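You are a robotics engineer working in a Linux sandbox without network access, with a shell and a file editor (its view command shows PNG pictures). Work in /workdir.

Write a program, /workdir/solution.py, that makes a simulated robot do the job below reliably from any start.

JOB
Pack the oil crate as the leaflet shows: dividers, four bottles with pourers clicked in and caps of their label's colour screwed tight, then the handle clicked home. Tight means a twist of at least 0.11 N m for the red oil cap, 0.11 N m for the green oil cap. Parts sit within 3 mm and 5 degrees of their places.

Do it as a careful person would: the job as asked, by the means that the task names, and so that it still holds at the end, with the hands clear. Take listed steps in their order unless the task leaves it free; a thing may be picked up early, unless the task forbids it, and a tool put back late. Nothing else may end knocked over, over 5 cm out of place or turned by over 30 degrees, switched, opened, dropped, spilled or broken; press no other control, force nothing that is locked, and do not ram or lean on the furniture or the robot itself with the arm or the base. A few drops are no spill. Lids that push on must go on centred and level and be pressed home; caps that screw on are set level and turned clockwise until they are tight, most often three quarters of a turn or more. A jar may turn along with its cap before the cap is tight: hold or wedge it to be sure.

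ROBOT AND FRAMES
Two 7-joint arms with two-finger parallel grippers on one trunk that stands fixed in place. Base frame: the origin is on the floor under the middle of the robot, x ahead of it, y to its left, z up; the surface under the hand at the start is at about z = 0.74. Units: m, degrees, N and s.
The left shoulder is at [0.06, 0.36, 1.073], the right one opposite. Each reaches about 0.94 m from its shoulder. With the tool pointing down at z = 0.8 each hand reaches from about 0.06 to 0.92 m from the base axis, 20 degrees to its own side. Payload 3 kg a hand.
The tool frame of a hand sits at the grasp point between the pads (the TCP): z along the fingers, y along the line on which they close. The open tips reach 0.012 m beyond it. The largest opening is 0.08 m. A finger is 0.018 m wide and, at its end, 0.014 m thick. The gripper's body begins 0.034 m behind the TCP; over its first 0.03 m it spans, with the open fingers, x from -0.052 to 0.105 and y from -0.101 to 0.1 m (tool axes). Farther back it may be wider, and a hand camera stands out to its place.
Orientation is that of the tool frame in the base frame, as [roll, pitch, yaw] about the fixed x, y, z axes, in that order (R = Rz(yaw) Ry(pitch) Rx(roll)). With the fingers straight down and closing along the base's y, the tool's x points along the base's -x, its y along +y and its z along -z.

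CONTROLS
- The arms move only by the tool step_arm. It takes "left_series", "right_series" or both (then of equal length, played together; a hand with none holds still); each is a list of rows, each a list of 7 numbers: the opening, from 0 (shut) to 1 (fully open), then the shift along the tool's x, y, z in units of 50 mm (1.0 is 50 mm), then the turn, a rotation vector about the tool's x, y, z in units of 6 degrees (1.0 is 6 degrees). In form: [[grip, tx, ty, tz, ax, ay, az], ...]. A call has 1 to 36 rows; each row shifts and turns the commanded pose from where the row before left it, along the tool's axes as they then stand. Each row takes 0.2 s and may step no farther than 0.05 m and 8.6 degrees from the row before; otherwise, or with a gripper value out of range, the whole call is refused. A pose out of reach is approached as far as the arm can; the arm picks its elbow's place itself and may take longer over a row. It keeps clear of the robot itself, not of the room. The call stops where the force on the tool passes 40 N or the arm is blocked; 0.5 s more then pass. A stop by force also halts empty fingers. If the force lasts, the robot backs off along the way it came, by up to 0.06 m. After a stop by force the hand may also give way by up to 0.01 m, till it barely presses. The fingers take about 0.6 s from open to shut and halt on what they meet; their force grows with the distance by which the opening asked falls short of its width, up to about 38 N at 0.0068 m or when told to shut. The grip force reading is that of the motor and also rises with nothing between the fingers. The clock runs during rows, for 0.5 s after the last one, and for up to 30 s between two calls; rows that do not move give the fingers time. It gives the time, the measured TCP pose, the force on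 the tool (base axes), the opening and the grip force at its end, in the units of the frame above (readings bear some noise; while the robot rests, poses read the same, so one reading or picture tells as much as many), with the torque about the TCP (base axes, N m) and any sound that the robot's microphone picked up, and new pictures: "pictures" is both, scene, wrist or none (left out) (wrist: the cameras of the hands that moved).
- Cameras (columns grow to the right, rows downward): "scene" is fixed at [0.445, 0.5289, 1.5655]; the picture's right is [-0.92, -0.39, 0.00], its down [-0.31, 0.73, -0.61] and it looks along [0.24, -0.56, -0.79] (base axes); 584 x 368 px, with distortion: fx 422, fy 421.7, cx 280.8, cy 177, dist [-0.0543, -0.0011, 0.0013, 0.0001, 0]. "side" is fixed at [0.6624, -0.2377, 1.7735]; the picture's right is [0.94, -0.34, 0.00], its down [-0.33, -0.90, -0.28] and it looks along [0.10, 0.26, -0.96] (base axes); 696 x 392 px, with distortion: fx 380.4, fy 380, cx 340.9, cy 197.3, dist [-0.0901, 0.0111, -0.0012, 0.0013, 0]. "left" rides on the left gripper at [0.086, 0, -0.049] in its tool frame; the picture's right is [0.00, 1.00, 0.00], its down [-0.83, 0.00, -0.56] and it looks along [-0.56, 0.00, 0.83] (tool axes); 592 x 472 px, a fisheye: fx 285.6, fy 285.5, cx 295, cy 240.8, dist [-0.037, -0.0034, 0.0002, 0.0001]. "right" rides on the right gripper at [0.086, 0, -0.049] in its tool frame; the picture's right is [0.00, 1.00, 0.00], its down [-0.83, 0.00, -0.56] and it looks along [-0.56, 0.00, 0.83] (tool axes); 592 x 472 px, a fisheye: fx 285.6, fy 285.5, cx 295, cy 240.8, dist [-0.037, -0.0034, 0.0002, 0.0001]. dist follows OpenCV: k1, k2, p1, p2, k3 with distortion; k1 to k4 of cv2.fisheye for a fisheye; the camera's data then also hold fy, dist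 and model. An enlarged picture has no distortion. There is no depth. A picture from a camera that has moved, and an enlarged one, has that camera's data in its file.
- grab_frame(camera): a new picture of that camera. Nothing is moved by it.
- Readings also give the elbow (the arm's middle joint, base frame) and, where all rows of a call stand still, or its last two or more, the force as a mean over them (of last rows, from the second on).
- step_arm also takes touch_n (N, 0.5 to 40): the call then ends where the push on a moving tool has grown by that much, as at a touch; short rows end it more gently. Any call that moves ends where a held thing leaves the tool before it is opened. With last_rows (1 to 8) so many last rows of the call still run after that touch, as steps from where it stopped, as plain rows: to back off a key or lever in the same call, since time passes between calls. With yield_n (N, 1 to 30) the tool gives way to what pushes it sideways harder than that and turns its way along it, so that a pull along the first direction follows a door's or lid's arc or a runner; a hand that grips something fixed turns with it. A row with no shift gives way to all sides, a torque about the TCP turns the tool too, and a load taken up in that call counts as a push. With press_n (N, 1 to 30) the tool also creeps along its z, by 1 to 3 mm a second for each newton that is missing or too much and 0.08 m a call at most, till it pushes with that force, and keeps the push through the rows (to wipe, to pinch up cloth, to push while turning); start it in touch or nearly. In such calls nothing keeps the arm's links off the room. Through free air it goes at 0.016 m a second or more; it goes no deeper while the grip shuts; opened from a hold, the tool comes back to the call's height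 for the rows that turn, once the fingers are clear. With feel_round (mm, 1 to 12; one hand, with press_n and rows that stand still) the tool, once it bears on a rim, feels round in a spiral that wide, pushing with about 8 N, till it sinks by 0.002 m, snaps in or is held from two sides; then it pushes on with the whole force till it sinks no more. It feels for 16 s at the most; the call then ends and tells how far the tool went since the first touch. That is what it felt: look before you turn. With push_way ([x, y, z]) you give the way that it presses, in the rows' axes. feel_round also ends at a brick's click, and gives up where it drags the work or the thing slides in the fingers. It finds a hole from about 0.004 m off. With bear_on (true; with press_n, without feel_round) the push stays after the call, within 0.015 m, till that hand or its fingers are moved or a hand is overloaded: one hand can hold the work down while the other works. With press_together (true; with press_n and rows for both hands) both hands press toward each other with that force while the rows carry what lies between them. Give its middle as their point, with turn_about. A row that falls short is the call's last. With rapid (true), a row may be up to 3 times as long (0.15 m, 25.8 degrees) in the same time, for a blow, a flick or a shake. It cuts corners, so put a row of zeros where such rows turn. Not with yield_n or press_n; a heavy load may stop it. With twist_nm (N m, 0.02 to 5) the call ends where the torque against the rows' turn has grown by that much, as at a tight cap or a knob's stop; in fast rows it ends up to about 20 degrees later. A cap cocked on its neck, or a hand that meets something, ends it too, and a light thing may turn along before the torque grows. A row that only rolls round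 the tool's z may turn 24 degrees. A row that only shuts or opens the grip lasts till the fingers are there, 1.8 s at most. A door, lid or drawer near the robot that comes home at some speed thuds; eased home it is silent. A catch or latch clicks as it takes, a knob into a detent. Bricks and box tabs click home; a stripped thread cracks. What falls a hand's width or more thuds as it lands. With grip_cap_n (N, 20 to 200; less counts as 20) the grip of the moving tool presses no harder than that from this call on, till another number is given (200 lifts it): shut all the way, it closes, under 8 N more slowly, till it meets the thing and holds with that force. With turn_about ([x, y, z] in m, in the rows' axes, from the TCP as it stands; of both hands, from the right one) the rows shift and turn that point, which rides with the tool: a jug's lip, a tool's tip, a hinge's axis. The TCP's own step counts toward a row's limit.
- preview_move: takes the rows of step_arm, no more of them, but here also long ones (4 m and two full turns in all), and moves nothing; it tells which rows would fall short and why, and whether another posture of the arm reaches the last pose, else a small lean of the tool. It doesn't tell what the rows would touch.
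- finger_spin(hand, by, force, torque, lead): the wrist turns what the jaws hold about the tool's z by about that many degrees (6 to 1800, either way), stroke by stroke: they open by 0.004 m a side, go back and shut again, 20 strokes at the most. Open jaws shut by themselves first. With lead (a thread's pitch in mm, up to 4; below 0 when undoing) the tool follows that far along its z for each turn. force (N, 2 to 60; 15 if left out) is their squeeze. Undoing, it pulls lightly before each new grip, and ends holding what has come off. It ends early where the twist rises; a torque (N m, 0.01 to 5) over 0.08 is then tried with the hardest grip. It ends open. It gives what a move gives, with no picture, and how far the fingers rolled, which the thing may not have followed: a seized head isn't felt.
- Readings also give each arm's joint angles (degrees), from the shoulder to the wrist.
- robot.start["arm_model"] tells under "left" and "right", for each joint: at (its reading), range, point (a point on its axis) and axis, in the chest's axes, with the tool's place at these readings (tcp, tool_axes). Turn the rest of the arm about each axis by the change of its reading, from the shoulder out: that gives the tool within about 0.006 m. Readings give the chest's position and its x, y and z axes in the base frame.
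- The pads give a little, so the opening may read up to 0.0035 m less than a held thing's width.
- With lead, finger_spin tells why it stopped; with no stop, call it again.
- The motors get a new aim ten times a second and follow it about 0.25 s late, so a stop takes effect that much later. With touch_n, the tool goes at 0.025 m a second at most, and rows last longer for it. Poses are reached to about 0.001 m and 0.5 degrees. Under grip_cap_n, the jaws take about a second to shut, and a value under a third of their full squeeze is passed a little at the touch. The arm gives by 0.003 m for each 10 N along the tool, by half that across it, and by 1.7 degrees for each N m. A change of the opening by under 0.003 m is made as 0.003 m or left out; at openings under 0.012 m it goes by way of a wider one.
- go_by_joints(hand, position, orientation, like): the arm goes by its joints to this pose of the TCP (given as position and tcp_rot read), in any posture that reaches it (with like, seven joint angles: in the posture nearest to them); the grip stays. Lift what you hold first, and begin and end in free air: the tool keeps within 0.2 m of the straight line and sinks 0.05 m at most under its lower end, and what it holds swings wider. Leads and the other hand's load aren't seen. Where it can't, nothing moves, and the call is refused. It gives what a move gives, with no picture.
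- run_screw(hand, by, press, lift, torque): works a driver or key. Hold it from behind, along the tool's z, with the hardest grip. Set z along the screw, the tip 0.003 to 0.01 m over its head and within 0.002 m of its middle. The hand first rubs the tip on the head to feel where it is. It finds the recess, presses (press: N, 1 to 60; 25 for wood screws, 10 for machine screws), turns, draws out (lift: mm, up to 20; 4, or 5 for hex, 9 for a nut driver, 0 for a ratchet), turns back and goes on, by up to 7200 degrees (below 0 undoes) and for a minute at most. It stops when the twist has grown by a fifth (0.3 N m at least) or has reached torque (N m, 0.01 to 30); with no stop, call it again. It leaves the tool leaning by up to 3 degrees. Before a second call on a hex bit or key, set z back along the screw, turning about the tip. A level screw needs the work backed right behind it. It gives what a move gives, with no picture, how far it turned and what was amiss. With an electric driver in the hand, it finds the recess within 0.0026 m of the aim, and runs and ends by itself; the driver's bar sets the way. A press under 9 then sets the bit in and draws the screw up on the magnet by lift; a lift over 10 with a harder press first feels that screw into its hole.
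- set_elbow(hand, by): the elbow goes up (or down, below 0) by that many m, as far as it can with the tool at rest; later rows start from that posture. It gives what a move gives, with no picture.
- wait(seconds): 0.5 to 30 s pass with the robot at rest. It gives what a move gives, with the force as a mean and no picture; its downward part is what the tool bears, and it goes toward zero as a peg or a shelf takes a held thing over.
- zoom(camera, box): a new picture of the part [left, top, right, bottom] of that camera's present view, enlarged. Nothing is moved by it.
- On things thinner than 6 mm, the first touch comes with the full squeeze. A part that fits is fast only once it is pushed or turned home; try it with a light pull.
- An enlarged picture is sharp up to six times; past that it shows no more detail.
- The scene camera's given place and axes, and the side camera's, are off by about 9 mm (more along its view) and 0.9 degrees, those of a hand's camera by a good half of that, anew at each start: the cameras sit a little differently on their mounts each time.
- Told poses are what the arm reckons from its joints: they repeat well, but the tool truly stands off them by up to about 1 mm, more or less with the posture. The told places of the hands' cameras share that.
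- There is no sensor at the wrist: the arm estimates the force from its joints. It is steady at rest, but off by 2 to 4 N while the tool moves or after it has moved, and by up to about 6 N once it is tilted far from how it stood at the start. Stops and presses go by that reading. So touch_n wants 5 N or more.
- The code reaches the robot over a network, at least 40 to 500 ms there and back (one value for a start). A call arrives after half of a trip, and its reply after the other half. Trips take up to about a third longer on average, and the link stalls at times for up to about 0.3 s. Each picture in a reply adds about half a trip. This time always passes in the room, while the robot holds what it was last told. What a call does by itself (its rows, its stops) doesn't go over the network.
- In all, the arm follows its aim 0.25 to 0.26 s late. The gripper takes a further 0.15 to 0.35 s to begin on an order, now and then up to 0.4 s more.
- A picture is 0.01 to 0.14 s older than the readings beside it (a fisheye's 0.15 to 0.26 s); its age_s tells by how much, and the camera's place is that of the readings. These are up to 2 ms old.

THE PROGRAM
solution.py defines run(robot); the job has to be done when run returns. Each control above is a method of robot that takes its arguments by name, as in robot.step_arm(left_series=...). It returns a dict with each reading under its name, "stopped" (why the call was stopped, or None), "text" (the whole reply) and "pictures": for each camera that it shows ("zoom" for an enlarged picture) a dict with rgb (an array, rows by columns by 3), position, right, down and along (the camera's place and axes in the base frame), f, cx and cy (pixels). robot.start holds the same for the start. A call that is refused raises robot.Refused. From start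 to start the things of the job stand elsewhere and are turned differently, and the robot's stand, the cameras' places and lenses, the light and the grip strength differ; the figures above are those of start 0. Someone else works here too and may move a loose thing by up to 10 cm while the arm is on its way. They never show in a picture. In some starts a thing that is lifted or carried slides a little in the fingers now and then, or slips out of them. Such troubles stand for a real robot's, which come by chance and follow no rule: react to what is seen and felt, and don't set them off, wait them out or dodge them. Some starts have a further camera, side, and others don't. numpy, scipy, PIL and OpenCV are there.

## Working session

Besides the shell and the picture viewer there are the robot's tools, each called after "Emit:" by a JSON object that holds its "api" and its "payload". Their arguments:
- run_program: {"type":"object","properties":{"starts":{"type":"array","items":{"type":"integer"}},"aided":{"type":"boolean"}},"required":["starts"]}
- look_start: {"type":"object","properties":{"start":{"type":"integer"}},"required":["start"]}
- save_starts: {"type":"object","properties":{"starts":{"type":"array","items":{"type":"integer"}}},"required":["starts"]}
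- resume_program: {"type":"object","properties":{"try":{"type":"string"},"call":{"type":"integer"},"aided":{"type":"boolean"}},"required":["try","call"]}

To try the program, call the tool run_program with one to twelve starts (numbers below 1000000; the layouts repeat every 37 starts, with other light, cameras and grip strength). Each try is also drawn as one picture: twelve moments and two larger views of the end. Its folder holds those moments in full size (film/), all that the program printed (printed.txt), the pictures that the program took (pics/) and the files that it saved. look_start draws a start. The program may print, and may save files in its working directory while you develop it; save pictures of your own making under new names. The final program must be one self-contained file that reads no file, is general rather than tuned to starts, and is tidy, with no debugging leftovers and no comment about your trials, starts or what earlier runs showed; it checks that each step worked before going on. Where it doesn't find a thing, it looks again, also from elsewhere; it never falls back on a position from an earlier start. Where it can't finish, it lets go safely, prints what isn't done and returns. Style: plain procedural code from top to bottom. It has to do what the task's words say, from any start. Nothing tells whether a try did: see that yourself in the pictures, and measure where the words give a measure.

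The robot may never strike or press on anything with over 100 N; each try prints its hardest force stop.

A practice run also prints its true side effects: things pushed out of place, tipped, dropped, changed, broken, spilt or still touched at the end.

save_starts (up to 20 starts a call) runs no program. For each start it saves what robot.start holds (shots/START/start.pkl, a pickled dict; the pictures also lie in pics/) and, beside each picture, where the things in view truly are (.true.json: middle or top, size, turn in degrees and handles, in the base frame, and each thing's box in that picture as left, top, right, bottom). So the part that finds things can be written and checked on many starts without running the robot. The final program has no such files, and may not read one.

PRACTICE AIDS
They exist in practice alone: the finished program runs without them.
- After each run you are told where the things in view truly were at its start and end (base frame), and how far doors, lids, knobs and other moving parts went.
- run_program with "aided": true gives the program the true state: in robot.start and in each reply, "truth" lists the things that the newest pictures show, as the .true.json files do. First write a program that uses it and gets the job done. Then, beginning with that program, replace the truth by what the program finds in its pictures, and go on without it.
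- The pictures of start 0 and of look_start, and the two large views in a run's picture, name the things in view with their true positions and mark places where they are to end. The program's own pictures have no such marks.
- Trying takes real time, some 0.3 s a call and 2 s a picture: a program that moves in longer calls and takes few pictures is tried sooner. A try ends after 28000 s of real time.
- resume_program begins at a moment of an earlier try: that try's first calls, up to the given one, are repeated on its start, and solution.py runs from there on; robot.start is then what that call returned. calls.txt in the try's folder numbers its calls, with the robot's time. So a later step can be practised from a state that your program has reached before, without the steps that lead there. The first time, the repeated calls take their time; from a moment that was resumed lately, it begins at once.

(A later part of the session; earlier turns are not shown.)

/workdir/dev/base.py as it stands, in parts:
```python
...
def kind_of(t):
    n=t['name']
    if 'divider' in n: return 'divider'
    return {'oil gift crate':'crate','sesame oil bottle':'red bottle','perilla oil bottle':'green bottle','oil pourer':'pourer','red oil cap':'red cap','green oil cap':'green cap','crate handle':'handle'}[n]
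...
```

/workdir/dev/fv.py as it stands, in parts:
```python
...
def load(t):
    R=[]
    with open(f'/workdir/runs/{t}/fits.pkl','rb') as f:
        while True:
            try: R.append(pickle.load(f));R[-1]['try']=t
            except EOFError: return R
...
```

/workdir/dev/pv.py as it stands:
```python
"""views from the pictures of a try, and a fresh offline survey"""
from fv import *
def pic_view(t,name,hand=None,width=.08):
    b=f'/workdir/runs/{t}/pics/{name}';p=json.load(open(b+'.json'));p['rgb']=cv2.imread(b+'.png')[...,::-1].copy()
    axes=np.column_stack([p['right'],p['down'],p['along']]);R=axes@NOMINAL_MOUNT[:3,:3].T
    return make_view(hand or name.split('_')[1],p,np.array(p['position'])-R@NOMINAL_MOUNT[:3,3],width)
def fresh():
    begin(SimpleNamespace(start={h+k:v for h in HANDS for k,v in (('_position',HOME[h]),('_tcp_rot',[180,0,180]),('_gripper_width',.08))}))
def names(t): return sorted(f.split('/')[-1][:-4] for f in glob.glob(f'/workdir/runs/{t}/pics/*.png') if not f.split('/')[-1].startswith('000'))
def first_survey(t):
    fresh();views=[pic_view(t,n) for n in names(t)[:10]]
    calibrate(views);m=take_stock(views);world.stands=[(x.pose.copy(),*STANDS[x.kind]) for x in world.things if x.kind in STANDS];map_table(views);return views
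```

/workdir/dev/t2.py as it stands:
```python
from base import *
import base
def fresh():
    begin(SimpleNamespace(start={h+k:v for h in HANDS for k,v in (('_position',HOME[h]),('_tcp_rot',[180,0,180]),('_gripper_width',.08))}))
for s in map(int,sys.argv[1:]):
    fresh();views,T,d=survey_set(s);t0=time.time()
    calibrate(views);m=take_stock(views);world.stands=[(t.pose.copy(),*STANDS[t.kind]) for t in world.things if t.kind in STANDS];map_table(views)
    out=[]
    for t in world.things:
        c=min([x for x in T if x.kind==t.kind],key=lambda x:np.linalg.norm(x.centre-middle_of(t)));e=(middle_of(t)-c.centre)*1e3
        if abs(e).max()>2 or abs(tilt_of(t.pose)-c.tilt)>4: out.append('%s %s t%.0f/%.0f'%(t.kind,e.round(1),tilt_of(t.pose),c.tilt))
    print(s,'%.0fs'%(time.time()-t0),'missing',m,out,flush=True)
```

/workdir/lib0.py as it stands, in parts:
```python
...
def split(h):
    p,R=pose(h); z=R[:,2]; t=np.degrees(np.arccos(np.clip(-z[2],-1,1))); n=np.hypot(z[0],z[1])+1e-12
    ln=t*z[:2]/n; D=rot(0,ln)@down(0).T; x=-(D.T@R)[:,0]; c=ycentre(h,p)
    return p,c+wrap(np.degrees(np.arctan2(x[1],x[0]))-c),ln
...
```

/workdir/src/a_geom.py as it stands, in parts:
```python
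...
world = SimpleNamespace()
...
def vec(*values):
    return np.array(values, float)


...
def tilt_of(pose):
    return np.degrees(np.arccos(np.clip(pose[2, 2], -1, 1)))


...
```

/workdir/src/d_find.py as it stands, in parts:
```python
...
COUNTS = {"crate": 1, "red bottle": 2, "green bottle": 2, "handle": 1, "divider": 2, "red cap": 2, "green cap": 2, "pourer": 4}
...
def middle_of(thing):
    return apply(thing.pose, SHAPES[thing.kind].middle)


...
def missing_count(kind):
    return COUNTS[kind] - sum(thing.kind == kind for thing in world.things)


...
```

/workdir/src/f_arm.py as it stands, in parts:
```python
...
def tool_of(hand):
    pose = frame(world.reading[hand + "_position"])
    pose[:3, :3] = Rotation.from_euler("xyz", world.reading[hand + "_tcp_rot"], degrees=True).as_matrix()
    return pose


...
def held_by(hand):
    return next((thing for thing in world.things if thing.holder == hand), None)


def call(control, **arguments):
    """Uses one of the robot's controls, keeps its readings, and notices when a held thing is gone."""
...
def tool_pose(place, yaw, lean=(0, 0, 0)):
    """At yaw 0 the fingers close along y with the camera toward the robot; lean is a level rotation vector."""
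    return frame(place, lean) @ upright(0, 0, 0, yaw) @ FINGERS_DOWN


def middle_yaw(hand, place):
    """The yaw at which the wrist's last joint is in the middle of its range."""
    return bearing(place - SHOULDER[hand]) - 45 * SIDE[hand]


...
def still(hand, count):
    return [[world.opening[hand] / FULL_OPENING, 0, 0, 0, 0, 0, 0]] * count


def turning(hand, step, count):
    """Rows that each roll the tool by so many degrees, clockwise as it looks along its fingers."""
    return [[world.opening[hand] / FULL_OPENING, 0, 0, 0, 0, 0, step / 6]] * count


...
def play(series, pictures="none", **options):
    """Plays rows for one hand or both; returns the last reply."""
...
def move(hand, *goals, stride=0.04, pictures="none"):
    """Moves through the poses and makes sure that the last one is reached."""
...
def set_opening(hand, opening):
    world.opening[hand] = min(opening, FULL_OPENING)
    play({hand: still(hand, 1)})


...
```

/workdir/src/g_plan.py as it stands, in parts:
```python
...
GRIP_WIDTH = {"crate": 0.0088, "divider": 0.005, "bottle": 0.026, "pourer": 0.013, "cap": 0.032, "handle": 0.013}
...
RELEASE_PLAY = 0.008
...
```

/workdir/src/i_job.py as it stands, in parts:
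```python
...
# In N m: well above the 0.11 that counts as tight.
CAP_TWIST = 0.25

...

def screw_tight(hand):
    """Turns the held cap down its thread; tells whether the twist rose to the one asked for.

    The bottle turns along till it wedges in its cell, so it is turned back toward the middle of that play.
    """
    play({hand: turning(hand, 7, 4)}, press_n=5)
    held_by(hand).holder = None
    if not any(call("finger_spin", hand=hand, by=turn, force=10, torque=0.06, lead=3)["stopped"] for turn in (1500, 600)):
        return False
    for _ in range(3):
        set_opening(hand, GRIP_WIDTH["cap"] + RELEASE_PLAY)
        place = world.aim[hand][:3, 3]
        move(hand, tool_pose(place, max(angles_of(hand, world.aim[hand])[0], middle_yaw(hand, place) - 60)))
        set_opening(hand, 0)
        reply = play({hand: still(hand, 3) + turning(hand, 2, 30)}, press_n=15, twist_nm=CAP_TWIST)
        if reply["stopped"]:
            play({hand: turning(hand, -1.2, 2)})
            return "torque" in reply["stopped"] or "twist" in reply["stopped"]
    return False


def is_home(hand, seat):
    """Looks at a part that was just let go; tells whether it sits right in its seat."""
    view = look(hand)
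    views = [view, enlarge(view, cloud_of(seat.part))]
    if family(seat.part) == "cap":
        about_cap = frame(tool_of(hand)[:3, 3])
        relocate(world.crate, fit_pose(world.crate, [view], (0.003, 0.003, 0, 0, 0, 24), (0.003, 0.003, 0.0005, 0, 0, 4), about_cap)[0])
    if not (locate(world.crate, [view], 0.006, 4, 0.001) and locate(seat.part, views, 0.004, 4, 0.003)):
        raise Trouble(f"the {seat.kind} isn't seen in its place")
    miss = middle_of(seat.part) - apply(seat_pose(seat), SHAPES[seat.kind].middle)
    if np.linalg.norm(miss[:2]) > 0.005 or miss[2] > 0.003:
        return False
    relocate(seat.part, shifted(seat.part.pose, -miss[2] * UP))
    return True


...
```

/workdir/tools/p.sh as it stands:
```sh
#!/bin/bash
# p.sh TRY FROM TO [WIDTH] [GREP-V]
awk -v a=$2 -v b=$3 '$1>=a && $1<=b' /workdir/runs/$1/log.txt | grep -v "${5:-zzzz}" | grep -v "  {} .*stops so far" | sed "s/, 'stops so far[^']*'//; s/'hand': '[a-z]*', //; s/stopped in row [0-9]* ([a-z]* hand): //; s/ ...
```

```bash
cd /workdir; tools/p.sh 032_start13 298 600 330 "locate\|{t: 8\|touch_n': 8\|STATE\|width\| wait .*\[\]$" | cut -d' ' -f3-
```

```text
r {'press_n': 5} [0.688, -0.0241, 0.9009] [179.7, -0.2, -157.6] F [-1.2, -0.8, 4.6] w 0.0313 []
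r finger_spin {'by': 1500, 'force': 10, 'lead': 3} [0.6872, -0.0257, 0.8956] [179.9, -0.4, 111.8] F [1.7, 0.3, 0.9] w 0.0483 T [-0.17, 0.14, -0.03] ['fingers rolled: 990.0', 'strokes: 7']
None
r finger_spin {'by': 600, 'force': 10, 'lead': 3} [0.6869, -0.0259, 0.8948] [-179.0, 0.2, -49.0] F [0.6, 0.4, 0.3] w 0.0486 T [-0.23, 0.07, -0.08] ['fingers rolled: 162.0', 'strokes: 5', 'stopped: it turns too hard, or the strokes slip, at about 0.40 N m']
it turns too hard, or the strokes slip, at about 0.40 N m
turn -52.9 T 0.07 sd 0.03 11.5 0.8945
turn -56.5 T 0.30 sd 0.02 10.9 0.8941
turn -60.5 T 0.21 sd 0.02 10.3 0.894
turn -64.4 T 0.24 sd 0.02 10.6 0.894
turn -68.7 T 0.40 sd 0.02 9.9 0.894
turn -72.8 T 0.32 sd 0.01 9.8 0.8943
turn -76.8 T 0.08 sd 0.00 9.9 0.8943
turn -80.6 T 0.27 sd 0.02 9.5 0.8944
turn -84.0 T 0.49 sd 0.03 8.9 0.8944
turn -88.1 T 0.48 sd 0.03 9.5 0.8941
turn -92.3 T 0.42 sd 0.02 8.9 0.8942
turn -96.4 T 0.41 sd 0.03 9.5 0.8942
turn -100.1 T 0.41 sd 0.03 10.0 0.894
turn -104.3 T 0.50 sd 0.03 9.7 0.8942
turn -108.0 T 0.42 sd 0.03 8.7 0.8941
turn -112.3 T 0.55 sd 0.04 8.7 0.8941
turn -116.3 T 0.45 sd 0.02 8.8 0.8941
turn -120.4 T 0.38 sd 0.01 9.6 0.8941
turn -124.7 T 0.42 sd 0.02 9.4 0.8941
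turn -128.7 T 0.35 sd 0.01 9.4 0.8941
turn -132.8 T 0.41 sd 0.01 9.9 0.8941
turn -137.0 T 0.16 sd 0.01 10.1 0.8941
turn -140.4 T 0.44 sd 0.01 10.0 0.8942
turn -144.3 T 0.54 sd 0.02 9.4 0.8942
turn -148.2 T 0.55 sd 0.03 9.2 0.8941
turn -152.2 T 0.26 sd 0.02 9.3 0.8942
turn -156.4 T 0.41 sd 0.01 9.1 0.8942
turn -160.8 T 0.33 sd 0.02 9.0 0.8942
turn -164.8 T 0.33 sd 0.01 8.5 0.8941
turn -169.0 T 0.21 sd 0.01 9.1 0.8941
TRUTH crate None off by [-17. 28. 1.] tilt 0
VERDICT 16 ['red bottle [-1. -1. 0.] y-4 t0', 'red cap OUT', 'green cap OUT', 'green cap OUT', 'handle OUT']
```

```bash
cd /workdir; grep -h "fingers rolled" runs/029*/log.txt | sed "s/.*fingers rolled: \([0-9]*\).*/\1/" | paste - - | awk '{printf "%d ", $1+$2}'; python - <<'EOF'
import re
p='/workdir/src/i_job.py';s=open(p).read()
a=s.index('def screw_tight');b=s.index('def is_home')
s=s[:a]+'''def twists_hard(hand, turn):
    """Turns the gripped cap slowly, bearing down on it so that the crate stays put; tells whether the twist rose."""
    reply = play({hand: still(hand, 3) + turning(hand, 3, turn // 3)}, press_n=20, twist_nm=CAP_TWIST)
    return "torque" in (reply["stopped"] or "")


def screw_tight(hand):
    """Runs the held cap down its three turns of thread; tells whether it was found tight twice at one angle.

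    The bottle turns along till it wedges in its cell, so it is turned back toward the middle of that play.
    """
    x, y, _ = world.aim[hand][:3, 3]
    play({hand: turning(hand, 7, 4)}, press_n=5)
    held_by(hand).holder = None
    call("finger_spin", hand=hand, by=930, torque=CAP_TWIST, lead=3)
    for _ in range(5):
        place = vec(x, y, tool_of(hand)[2, 3])
        set_opening(hand, GRIP_WIDTH["cap"] + RELEASE_PLAY)
        move(hand, tool_pose(place, middle_yaw(hand, place) + 50))
        set_opening(hand, 0)
        if twists_hard(hand, 99):
            play({hand: turning(hand, -1.5, 2)})
            if twists_hard(hand, 12):
                play({hand: turning(hand, -1.5, 2)})
                return True
    return False


'''+s[b:]
s=s.replace('CAP_TWIST = 0.25','CAP_TWIST = 0.28')
open(p,'w').write(s)
EOF
cat > dev/t19.py <<'EOF'
"""offline first survey of tries against the saved truth"""
from pv import *
def truth(s):
    T={}
    for f in glob.glob(f'/workdir/shots/{s%37}/**/*.true.json',recursive=True):
        d=json.load(open(f))
        for t in (d if isinstance(d,list) else d.get('things',d)):
            if 'tray' not in t['name'] and 'leaflet' not in t['name']: T[t['name'],tuple(t['centre'])]=t
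    return list(T.values())
if __name__=='__main__':
  for tr in sys.argv[1:]:
    t0=time.time();first_survey(tr);T=truth(int(tr.split('start')[1]));out=[]
    for t in world.things:
        c=min([x for x in T if kind_of(x)==t.kind],key=lambda x:np.linalg.norm(x['centre']-middle_of(t)));e=(middle_of(t)-c['centre'])*1e3
        if abs(e).max()>2.5 or abs(tilt_of(t.pose)-c['tilt'])>4: out.append('%s %s t%.0f/%.0f'%(t.kind,e.round(1),tilt_of(t.pose),c['tilt']))
    print(tr,'%.0fs'%(time.time()-t0),'missing',[k for k in COUNTS if missing_count(k)],out,flush=True)
EOF
cd dev; (python t19.py 029_start{5,6,13,14} 028_start31 & python t19.py 029_start{15,16,17,18} 025_start20; wait); (python t2.py 0 1 2 3 4 6 & python t2.py 7 8 9 10 11 12; wait)
```

```text
1104 2079 1035 2089 1051 1072 1052 1015 1178 1052 1054 1058 1076 1051 1067 1058 2100 1078 1051 1052 1041 22 029_start15 36s missing [] []
029_start5 47s missing ['pourer'] []
029_start6 36s missing [] ['divider [ 0.5 -0.4  0. ] t179/0', 'pourer [-1.2  1.9  1.4] t64/112']
029_start16 55s missing ['pourer'] ['green cap [-0.5 -2.6  0. ] t0/0']
029_start13 39s missing [] []
029_start17 44s missing [] []
029_start14 41s missing [] []
029_start18 57s missing [] ['pourer [-0.4  2.6  0.7] t112/112']
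028_start31 51s missing [] []
025_start20 50s missing [] []
7 47s missing [] []
0 48s missing [] []
8 45s missing [] []
1 48s missing [] []
9 47s missing [] []
2 52s missing [] []
10 56s missing [] []
3 52s missing [] []
11 59s missing [] []
4 55s missing [] []
6 46s missing [] []
12 48s missing [] ['green bottle [1.3 2.8 0. ] t0/0', 'red cap [0.1 2.8 0. ] t0/0', 'pourer [0.1 2.2 0.5] t0/0']
```

```bash
cd /workdir && ls && wc -l src/*.py && cat build.py
```

```text
build.py
dev
exp1.py
exp2.py
exp3.py
exp4.py
exp5.py
exp6.py
exp7.py
lib0.py
pics
runs
shots
solution.py
src
src_v1
src_v2
start0
tools
view
  209 src/a_geom.py
   81 src/b_view.py
  245 src/c_fit.py
  195 src/d_find.py
   66 src/e_table.py
  182 src/f_arm.py
  185 src/g_plan.py
  210 src/h_look.py
  433 src/i_job.py
 1806 total
"""build.py [dev] [stop=N] [resume=TRY:CALL] [relook] [extra files...]: concatenates src/*.py (and dev files) into solution.py"""
import glob,sys,base64
text=''.join(open(f).read() for f in sorted(glob.glob('/workdir/src/[a-z]_*.py')))
for a in sys.argv[1:]:
    if a.startswith('stop='): text+='\nSTOP_STAGE=%s\n'%a[5:]
    if a=='relook': text+='\nRELOOK=True\n'
    if a.startswith('resume='):
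        t,n=a[7:].split(':');text+='\nRESUME=(%d,%r)\n'%(int(n),base64.b64encode(open('/workdir/runs/%s/state%04d.pkl'%(t,int(n)),'rb').read()))
if 'dev' in sys.argv: text+='\n\n'+open('/workdir/dev/hook.py').read()
for f in sys.argv[1:]:
    if f.endswith('.py'): text+='\n\n'+open(f).read()
open('/workdir/solution.py','w').write(text)
compile(text,'solution.py','exec');print(len(text.split('\n')),'lines')
```

```bash
cd /workdir && cat src/a_geom.py src/b_view.py
```

```text
"""Packs the oil crate: dividers, bottles, pourers, caps, then the handle.

The hand cameras are calibrated on the fingers and the crate. Parts are found by
colour in several views and measured by fitting their edges, before each grip and
again in the hand. Each step is checked by depth, force and sight. Units: m, degrees.
"""
from dataclasses import dataclass
from types import SimpleNamespace

import cv2
import numpy as np
from scipy.spatial import cKDTree
from scipy.spatial.transform import Rotation

HANDS = ("left", "right")
SHOULDER = {"left": np.array([0.06, 0.36, 1.073]), "right": np.array([0.06, -0.36, 1.073])}
TABLE = 0.74
TRAY = TABLE + 0.005
UP = np.array([0.0, 0.0, 1.0])

# All that the program knows while it runs; run() fills it.
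world = SimpleNamespace()


@dataclass(eq=False)
class Thing:
    kind: str
    pose: np.ndarray
    holder: str = None          # the hand that holds it
    grip: np.ndarray = None     # its pose in the axes of that hand's tool
    origin: np.ndarray = None   # its pose before it was last taken
    seat: object = None         # where it is packed


# ---------------------------------------------------------------- poses

def vec(*values):
    return np.array(values, float)


def heading(yaw):
    return vec(np.cos(np.radians(yaw)), np.sin(np.radians(yaw)), 0)


def bearing(v):
    return np.degrees(np.arctan2(v[1], v[0]))


def wrap(angle, period=360):
    return (angle + period / 2) % period - period / 2


def frame(place=(0, 0, 0), turn=(0, 0, 0)):
    """A 4 x 4 pose from a place and a rotation vector in degrees."""
    pose = np.eye(4)
    pose[:3, :3] = Rotation.from_rotvec(np.radians(turn)).as_matrix()
    pose[:3, 3] = place
    return pose


def upright(x, y, z, yaw=0.0):
    return frame((x, y, z), (0, 0, yaw))


def inverse(pose):
    return np.linalg.inv(pose)


def apply(pose, points):
    return np.asarray(points) @ pose[:3, :3].T + pose[:3, 3]


def shifted(pose, by):
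    return frame(by) @ pose


def turn_of(pose):
    return np.degrees(Rotation.from_matrix(pose[:3, :3]).as_rotvec())


def tilt_of(pose):
    return np.degrees(np.arccos(np.clip(pose[2, 2], -1, 1)))


def yaw_of(pose):
    return bearing(pose[:3, 0])


def apart(a, b):
    """Level distance between the places of two poses."""
    return np.linalg.norm(a[:2, 3] - b[:2, 3])


def grid(*axes):
    return np.stack(np.meshgrid(*axes, indexing="ij"), -1).reshape(-1, len(axes))


def span(half, step):
    count = round(half / step)
    return np.arange(-count, count + 1) * step


# ---------------------------------------------------------------- shapes of the parts

def prism(outline, low, high, tint, pose=np.eye(4), smooth=False):
    """A convex solid: an outline in mm, counter-clockwise, drawn out along z."""
    outline, low, high = np.array(outline) / 1000, low / 1000, high / 1000
    count = len(outline)
    sides = np.roll(outline, -1, axis=0) - outline
    normals = np.c_[sides[:, 1], -sides[:, 0], np.zeros(count)]
    normals = np.vstack([normals / np.linalg.norm(normals, axis=1)[:, None], -UP, UP]) @ pose[:3, :3].T
    foot = apply(pose, np.c_[outline, np.full(count, low)])
    top = apply(pose, np.c_[outline, np.full(count, high)])
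    edges = []
    for i in range(count):
        j = (i + 1) % count
        edges += [(foot[i], foot[j], normals[i], normals[-2], False),
                  (top[i], top[j], normals[i], normals[-1], False),
                  (foot[j], top[j], normals[i], normals[j], smooth)]
    offsets = (normals * np.vstack([foot, foot[:1], top[:1]])).sum(1)
    return SimpleNamespace(normals=normals, offsets=offsets, edges=edges, tint=tint, corners=np.vstack([foot, top]))


def block(xs, ys, zs, tint=None, pose=np.eye(4)):
    (x0, x1), (y0, y1) = sorted(xs), sorted(ys)
    return prism([(x0, y0), (x1, y0), (x1, y1), (x0, y1)], *sorted(zs), tint, pose)


def drum(radius, low, high, tint, pose=np.eye(4)):
    return prism([radius * heading(a)[:2] for a in np.arange(0, 360, 15)], low, high, tint, pose, True)


def rounded(half, radius, low, high, tint):
    outline = [(half - radius) * 2 ** 0.5 * heading(45 + k)[:2] + radius * heading(k + a)[:2]
               for k in (0, 90, 180, 270) for a in (0, 30, 60, 90)]
    return prism(outline, low, high, tint, smooth=True)


def depth_in(solid, points):
    return (solid.offsets - points @ solid.normals.T).min(-1)


def shape(solids, step):
    """Samples the edges of some solids, and fills them with points; solids without a tint show no edge."""
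    rows, tints = [], []
    for solid in solids:
        for a, b, first, second, smooth in solid.edges if solid.tint else ():
            length = np.linalg.norm(b - a)
            count = max(1, round(length / step), min(4, int(length / 0.0012)) * (len(solid.edges) < 20))
            points = a + ((np.arange(count) + 0.5) / count)[:, None] * (b - a)
            for other in solids:
                if other is not solid and other.tint:
                    points = points[depth_in(other, points) < -1e-5]
            rows += [np.r_[point, (b - a) / length, first, second, smooth] for point in points]
            tints += [solid.tint] * len(points)
    rows = np.array(rows)
    corners = np.vstack([solid.corners for solid in solids])
    low, high = corners.min(0), corners.max(0)
    cloud = grid(*[np.linspace(a + 1e-4, b - 1e-4, int((b - a) / 0.009) + 2) for a, b in zip(low, high)])
    cloud = cloud[np.any([depth_in(solid, cloud) > 0 for solid in solids], axis=0)]
    return SimpleNamespace(solids=solids, points=rows[:, :3], tangents=rows[:, 3:6], faces=(rows[:, 6:9], rows[:, 9:12]),
                           smooth=rows[:, 12] > 0, tints=np.array(tints), low=low, high=high, middle=(low + high) / 2,
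                           hull=block(*1000 * np.array([low, high]).T), cloud=np.vstack([cloud, corners]))


def crate_shape():
    """The sockets lie on its x axis."""
    solids = [block((-52, 52), (-52, 52), (0, 8))]
    for k in range(4):
        side = upright(0, 0, 0, 90 * k)
        solids += [block((51.2, 60), (3.1, 60), (0, 66), "pine", side), block((51.2, 60), (-51.2, -3.1), (0, 66), "pine", side),
                   block((54.9, 60), (-3.1, 3.1), (0, 66), "pine", side)]
        if k % 2 == 0:
            solids += [block((67, 70.5), (-14.3, 14.3), (31, 60), "brass", side), block((60, 67), (10.3, 14.3), (31, 60), "brass", side),
                       block((60, 67), (-14.3, -10.3), (31, 60), "brass", side)]
    return shape(solids, 0.005)


def divider_shape():
    """The slot opens toward its z axis."""
    half = [(3, 0), (54, 0), (54, 56), (5, 56), (3, 54)]
    halves = [prism(half, -2.5, 2.5, "pine", upright(0, 0, 0, yaw) @ frame(turn=(90, 0, 0))) for yaw in (0, 180)]
    return shape(halves + [block((-3, 3), (-2.5, 2.5), (0, 28), "pine")], 0.005)


def bottle_shape(colour):
    """The white labels face along its y axis."""
    labels = [block((-17, 17), (side * 22, side * 23.3), (40.5, 70.5), "any") for side in (1, -1)]
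    return shape([rounded(22.5, 8, 0, 98, None), drum(15, 98, 112, None), drum(12.4, 112, 128, "glass"),
                  drum(8, 128.02, 128.04, "any"), rounded(23, 8, 28, 80, colour)] + labels, 0.004)


def handle_shape():
    bar = frame((0, 0, 0.15), (0, 90, 0))
    return shape([block((60.5, 66), (-9, 9), (0, 160), "walnut"), block((-66, -60.5), (-9, 9), (0, 160), "walnut"),
                  drum(6.5, -60.5, 60.5, "walnut", bar)], 0.005)


SHAPES = {
    "crate": crate_shape(),
    "divider": divider_shape(),
    "red bottle": bottle_shape("red"),
    "green bottle": bottle_shape("green"),
    "pourer": shape([drum(6.2, 0, 1.5, None), drum(7.7, 1.5, 9, "white"), drum(11.4, 9, 12, "white"),
                     drum(6.6, 12, 23, "white"), drum(3, 23.02, 23.04, "any")], 0.003),
    "red cap": shape([drum(16.25, 0, 29, "red"), drum(15.6, 29, 30, "red")], 0.004),
    "green cap": shape([drum(16.25, 0, 29, "green"), drum(15.6, 29, 30, "green")], 0.004),
    "handle": handle_shape(),
}


# ---------------------------------------------------------------- pictures

NOMINAL_MOUNT = frame((0.086, 0, -0.049), (0, -34.2, 0)) @ frame(turn=(0, 0, 90))

# Straight edges of one finger in the tool's axes, from its pad's face, in mm.
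FINGER_EDGES = np.array([
    [9.16, 9.4, 6.41, 9.29, 9.35, -2.83], [5.43, 8.07, -6.46, -4.68, 8.04, -6.53], [-8.2, 6.41, -6.3, -8.2, 1.87, -6.2],
    [8.55, 11.28, 9.56, 8.55, 2.15, 9.56], [9.19, 14.31, 6.6, 9.3, 14.3, -1.83], [9.84, 16.43, -8.41, 10.83, 22.9, -19.71],
    [11.02, 25.12, -25.31, 11.1, 25.09, -31.1], [-8.18, 9.37, -9.53, -9.32, 14.47, -17.98]]) / 1000
PALM_EDGE = np.array([[14.8, -60, -35.1, 14.8, 60, -35.1]]) / 1000


def make_view(hand, picture, place, width):
    """A picture as logarithmic brightness and two hues, with the pose of the tool that took it."""
    axes = np.column_stack([picture["right"], picture["down"], picture["along"]])
    tool = frame(place)
    tool[:3, :3] = Rotation.from_matrix(axes @ NOMINAL_MOUNT[:3, :3].T).as_matrix()
    mix = np.array([[0.33, 1, 0], [0.45, -1, 1], [0.22, 0, -1]], np.float32)
    image = cv2.GaussianBlur(np.log(picture["rgb"].astype(np.float32) + 20) @ mix, (0, 0), 0.8)
    return SimpleNamespace(hand=hand, image=image, tool=tool, width=width, maps={},
                           focal=vec(picture["f"], picture.get("fy", picture["f"])), middle=vec(picture["cx"], picture["cy"]),
                           lens=picture["dist"] if picture.get("model") == "fisheye" else None)


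def camera_of(view):
    return view.tool @ world.mount[view.hand]


def pixels(view, points):
    """Where points given in the camera's axes show in its picture."""
    if view.lens is None:
        scale = 1 / np.maximum(points[..., 2], 1e-4)
    else:
        radius = np.hypot(points[..., 0], points[..., 1]) + 1e-9
        angle = np.arctan2(radius, points[..., 2])
        scale = angle * np.polyval([*view.lens[3::-1], 1], angle * angle) / radius
    return view.middle + view.focal * points[..., :2] * scale[..., None]


def project(view, points):
    return pixels(view, apply(inverse(camera_of(view)), points))


def in_picture(view, spots):
    rows, columns = view.image.shape[:2]
    inside = (spots.min(-1) > 5) & (spots[..., 0] < columns - 6) & (spots[..., 1] < rows - 6)
    return inside if view.lens is None else inside & (np.linalg.norm(spots - view.middle, axis=-1) < 282)


def sample(image, spots):
    rows = spots.reshape(len(spots), -1, 2).astype(np.float32, copy=False)
    values = cv2.remap(image, rows, None, cv2.INTER_LINEAR, borderMode=cv2.BORDER_REPLICATE)
    return values.reshape(spots.shape[:-1] + image.shape[2:])


def hidden(eye, points, solids):
    """Which points lie behind one of the solids, seen from the eye."""
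    rays = points - eye
    reach = 1 - 0.0006 / np.linalg.norm(rays, axis=1)
    behind = np.zeros(len(points), bool)
    for solid in solids:
        room, speed = solid.offsets - 5e-5 - solid.normals @ eye, rays @ solid.normals.T
        steps = room / np.where(abs(speed) < 1e-12, 1e-12, speed)
        enter = np.where(speed <= -1e-12, steps, 0).max(1)
        behind |= enter < np.minimum(np.where(speed > -1e-12, steps, 1).min(1), reach)
    return behind


def hand_solids(width):
    half = 500 * width
    solids = [block((-34, 22), (-105, 105), (-130, -33))]
    for side in (1, -1):
        solids += [block((-10, 10), (side * half, side * (half + 16)), (-8, 11)),
                   block((-12, 12), (side * (half + 7), side * (half + 27)), (-34, -8))]
    return solids


def behind_hand(view, points):
    return hidden(world.mount[view.hand][:3, 3], apply(inverse(view.tool), points), hand_solids(view.width))
```

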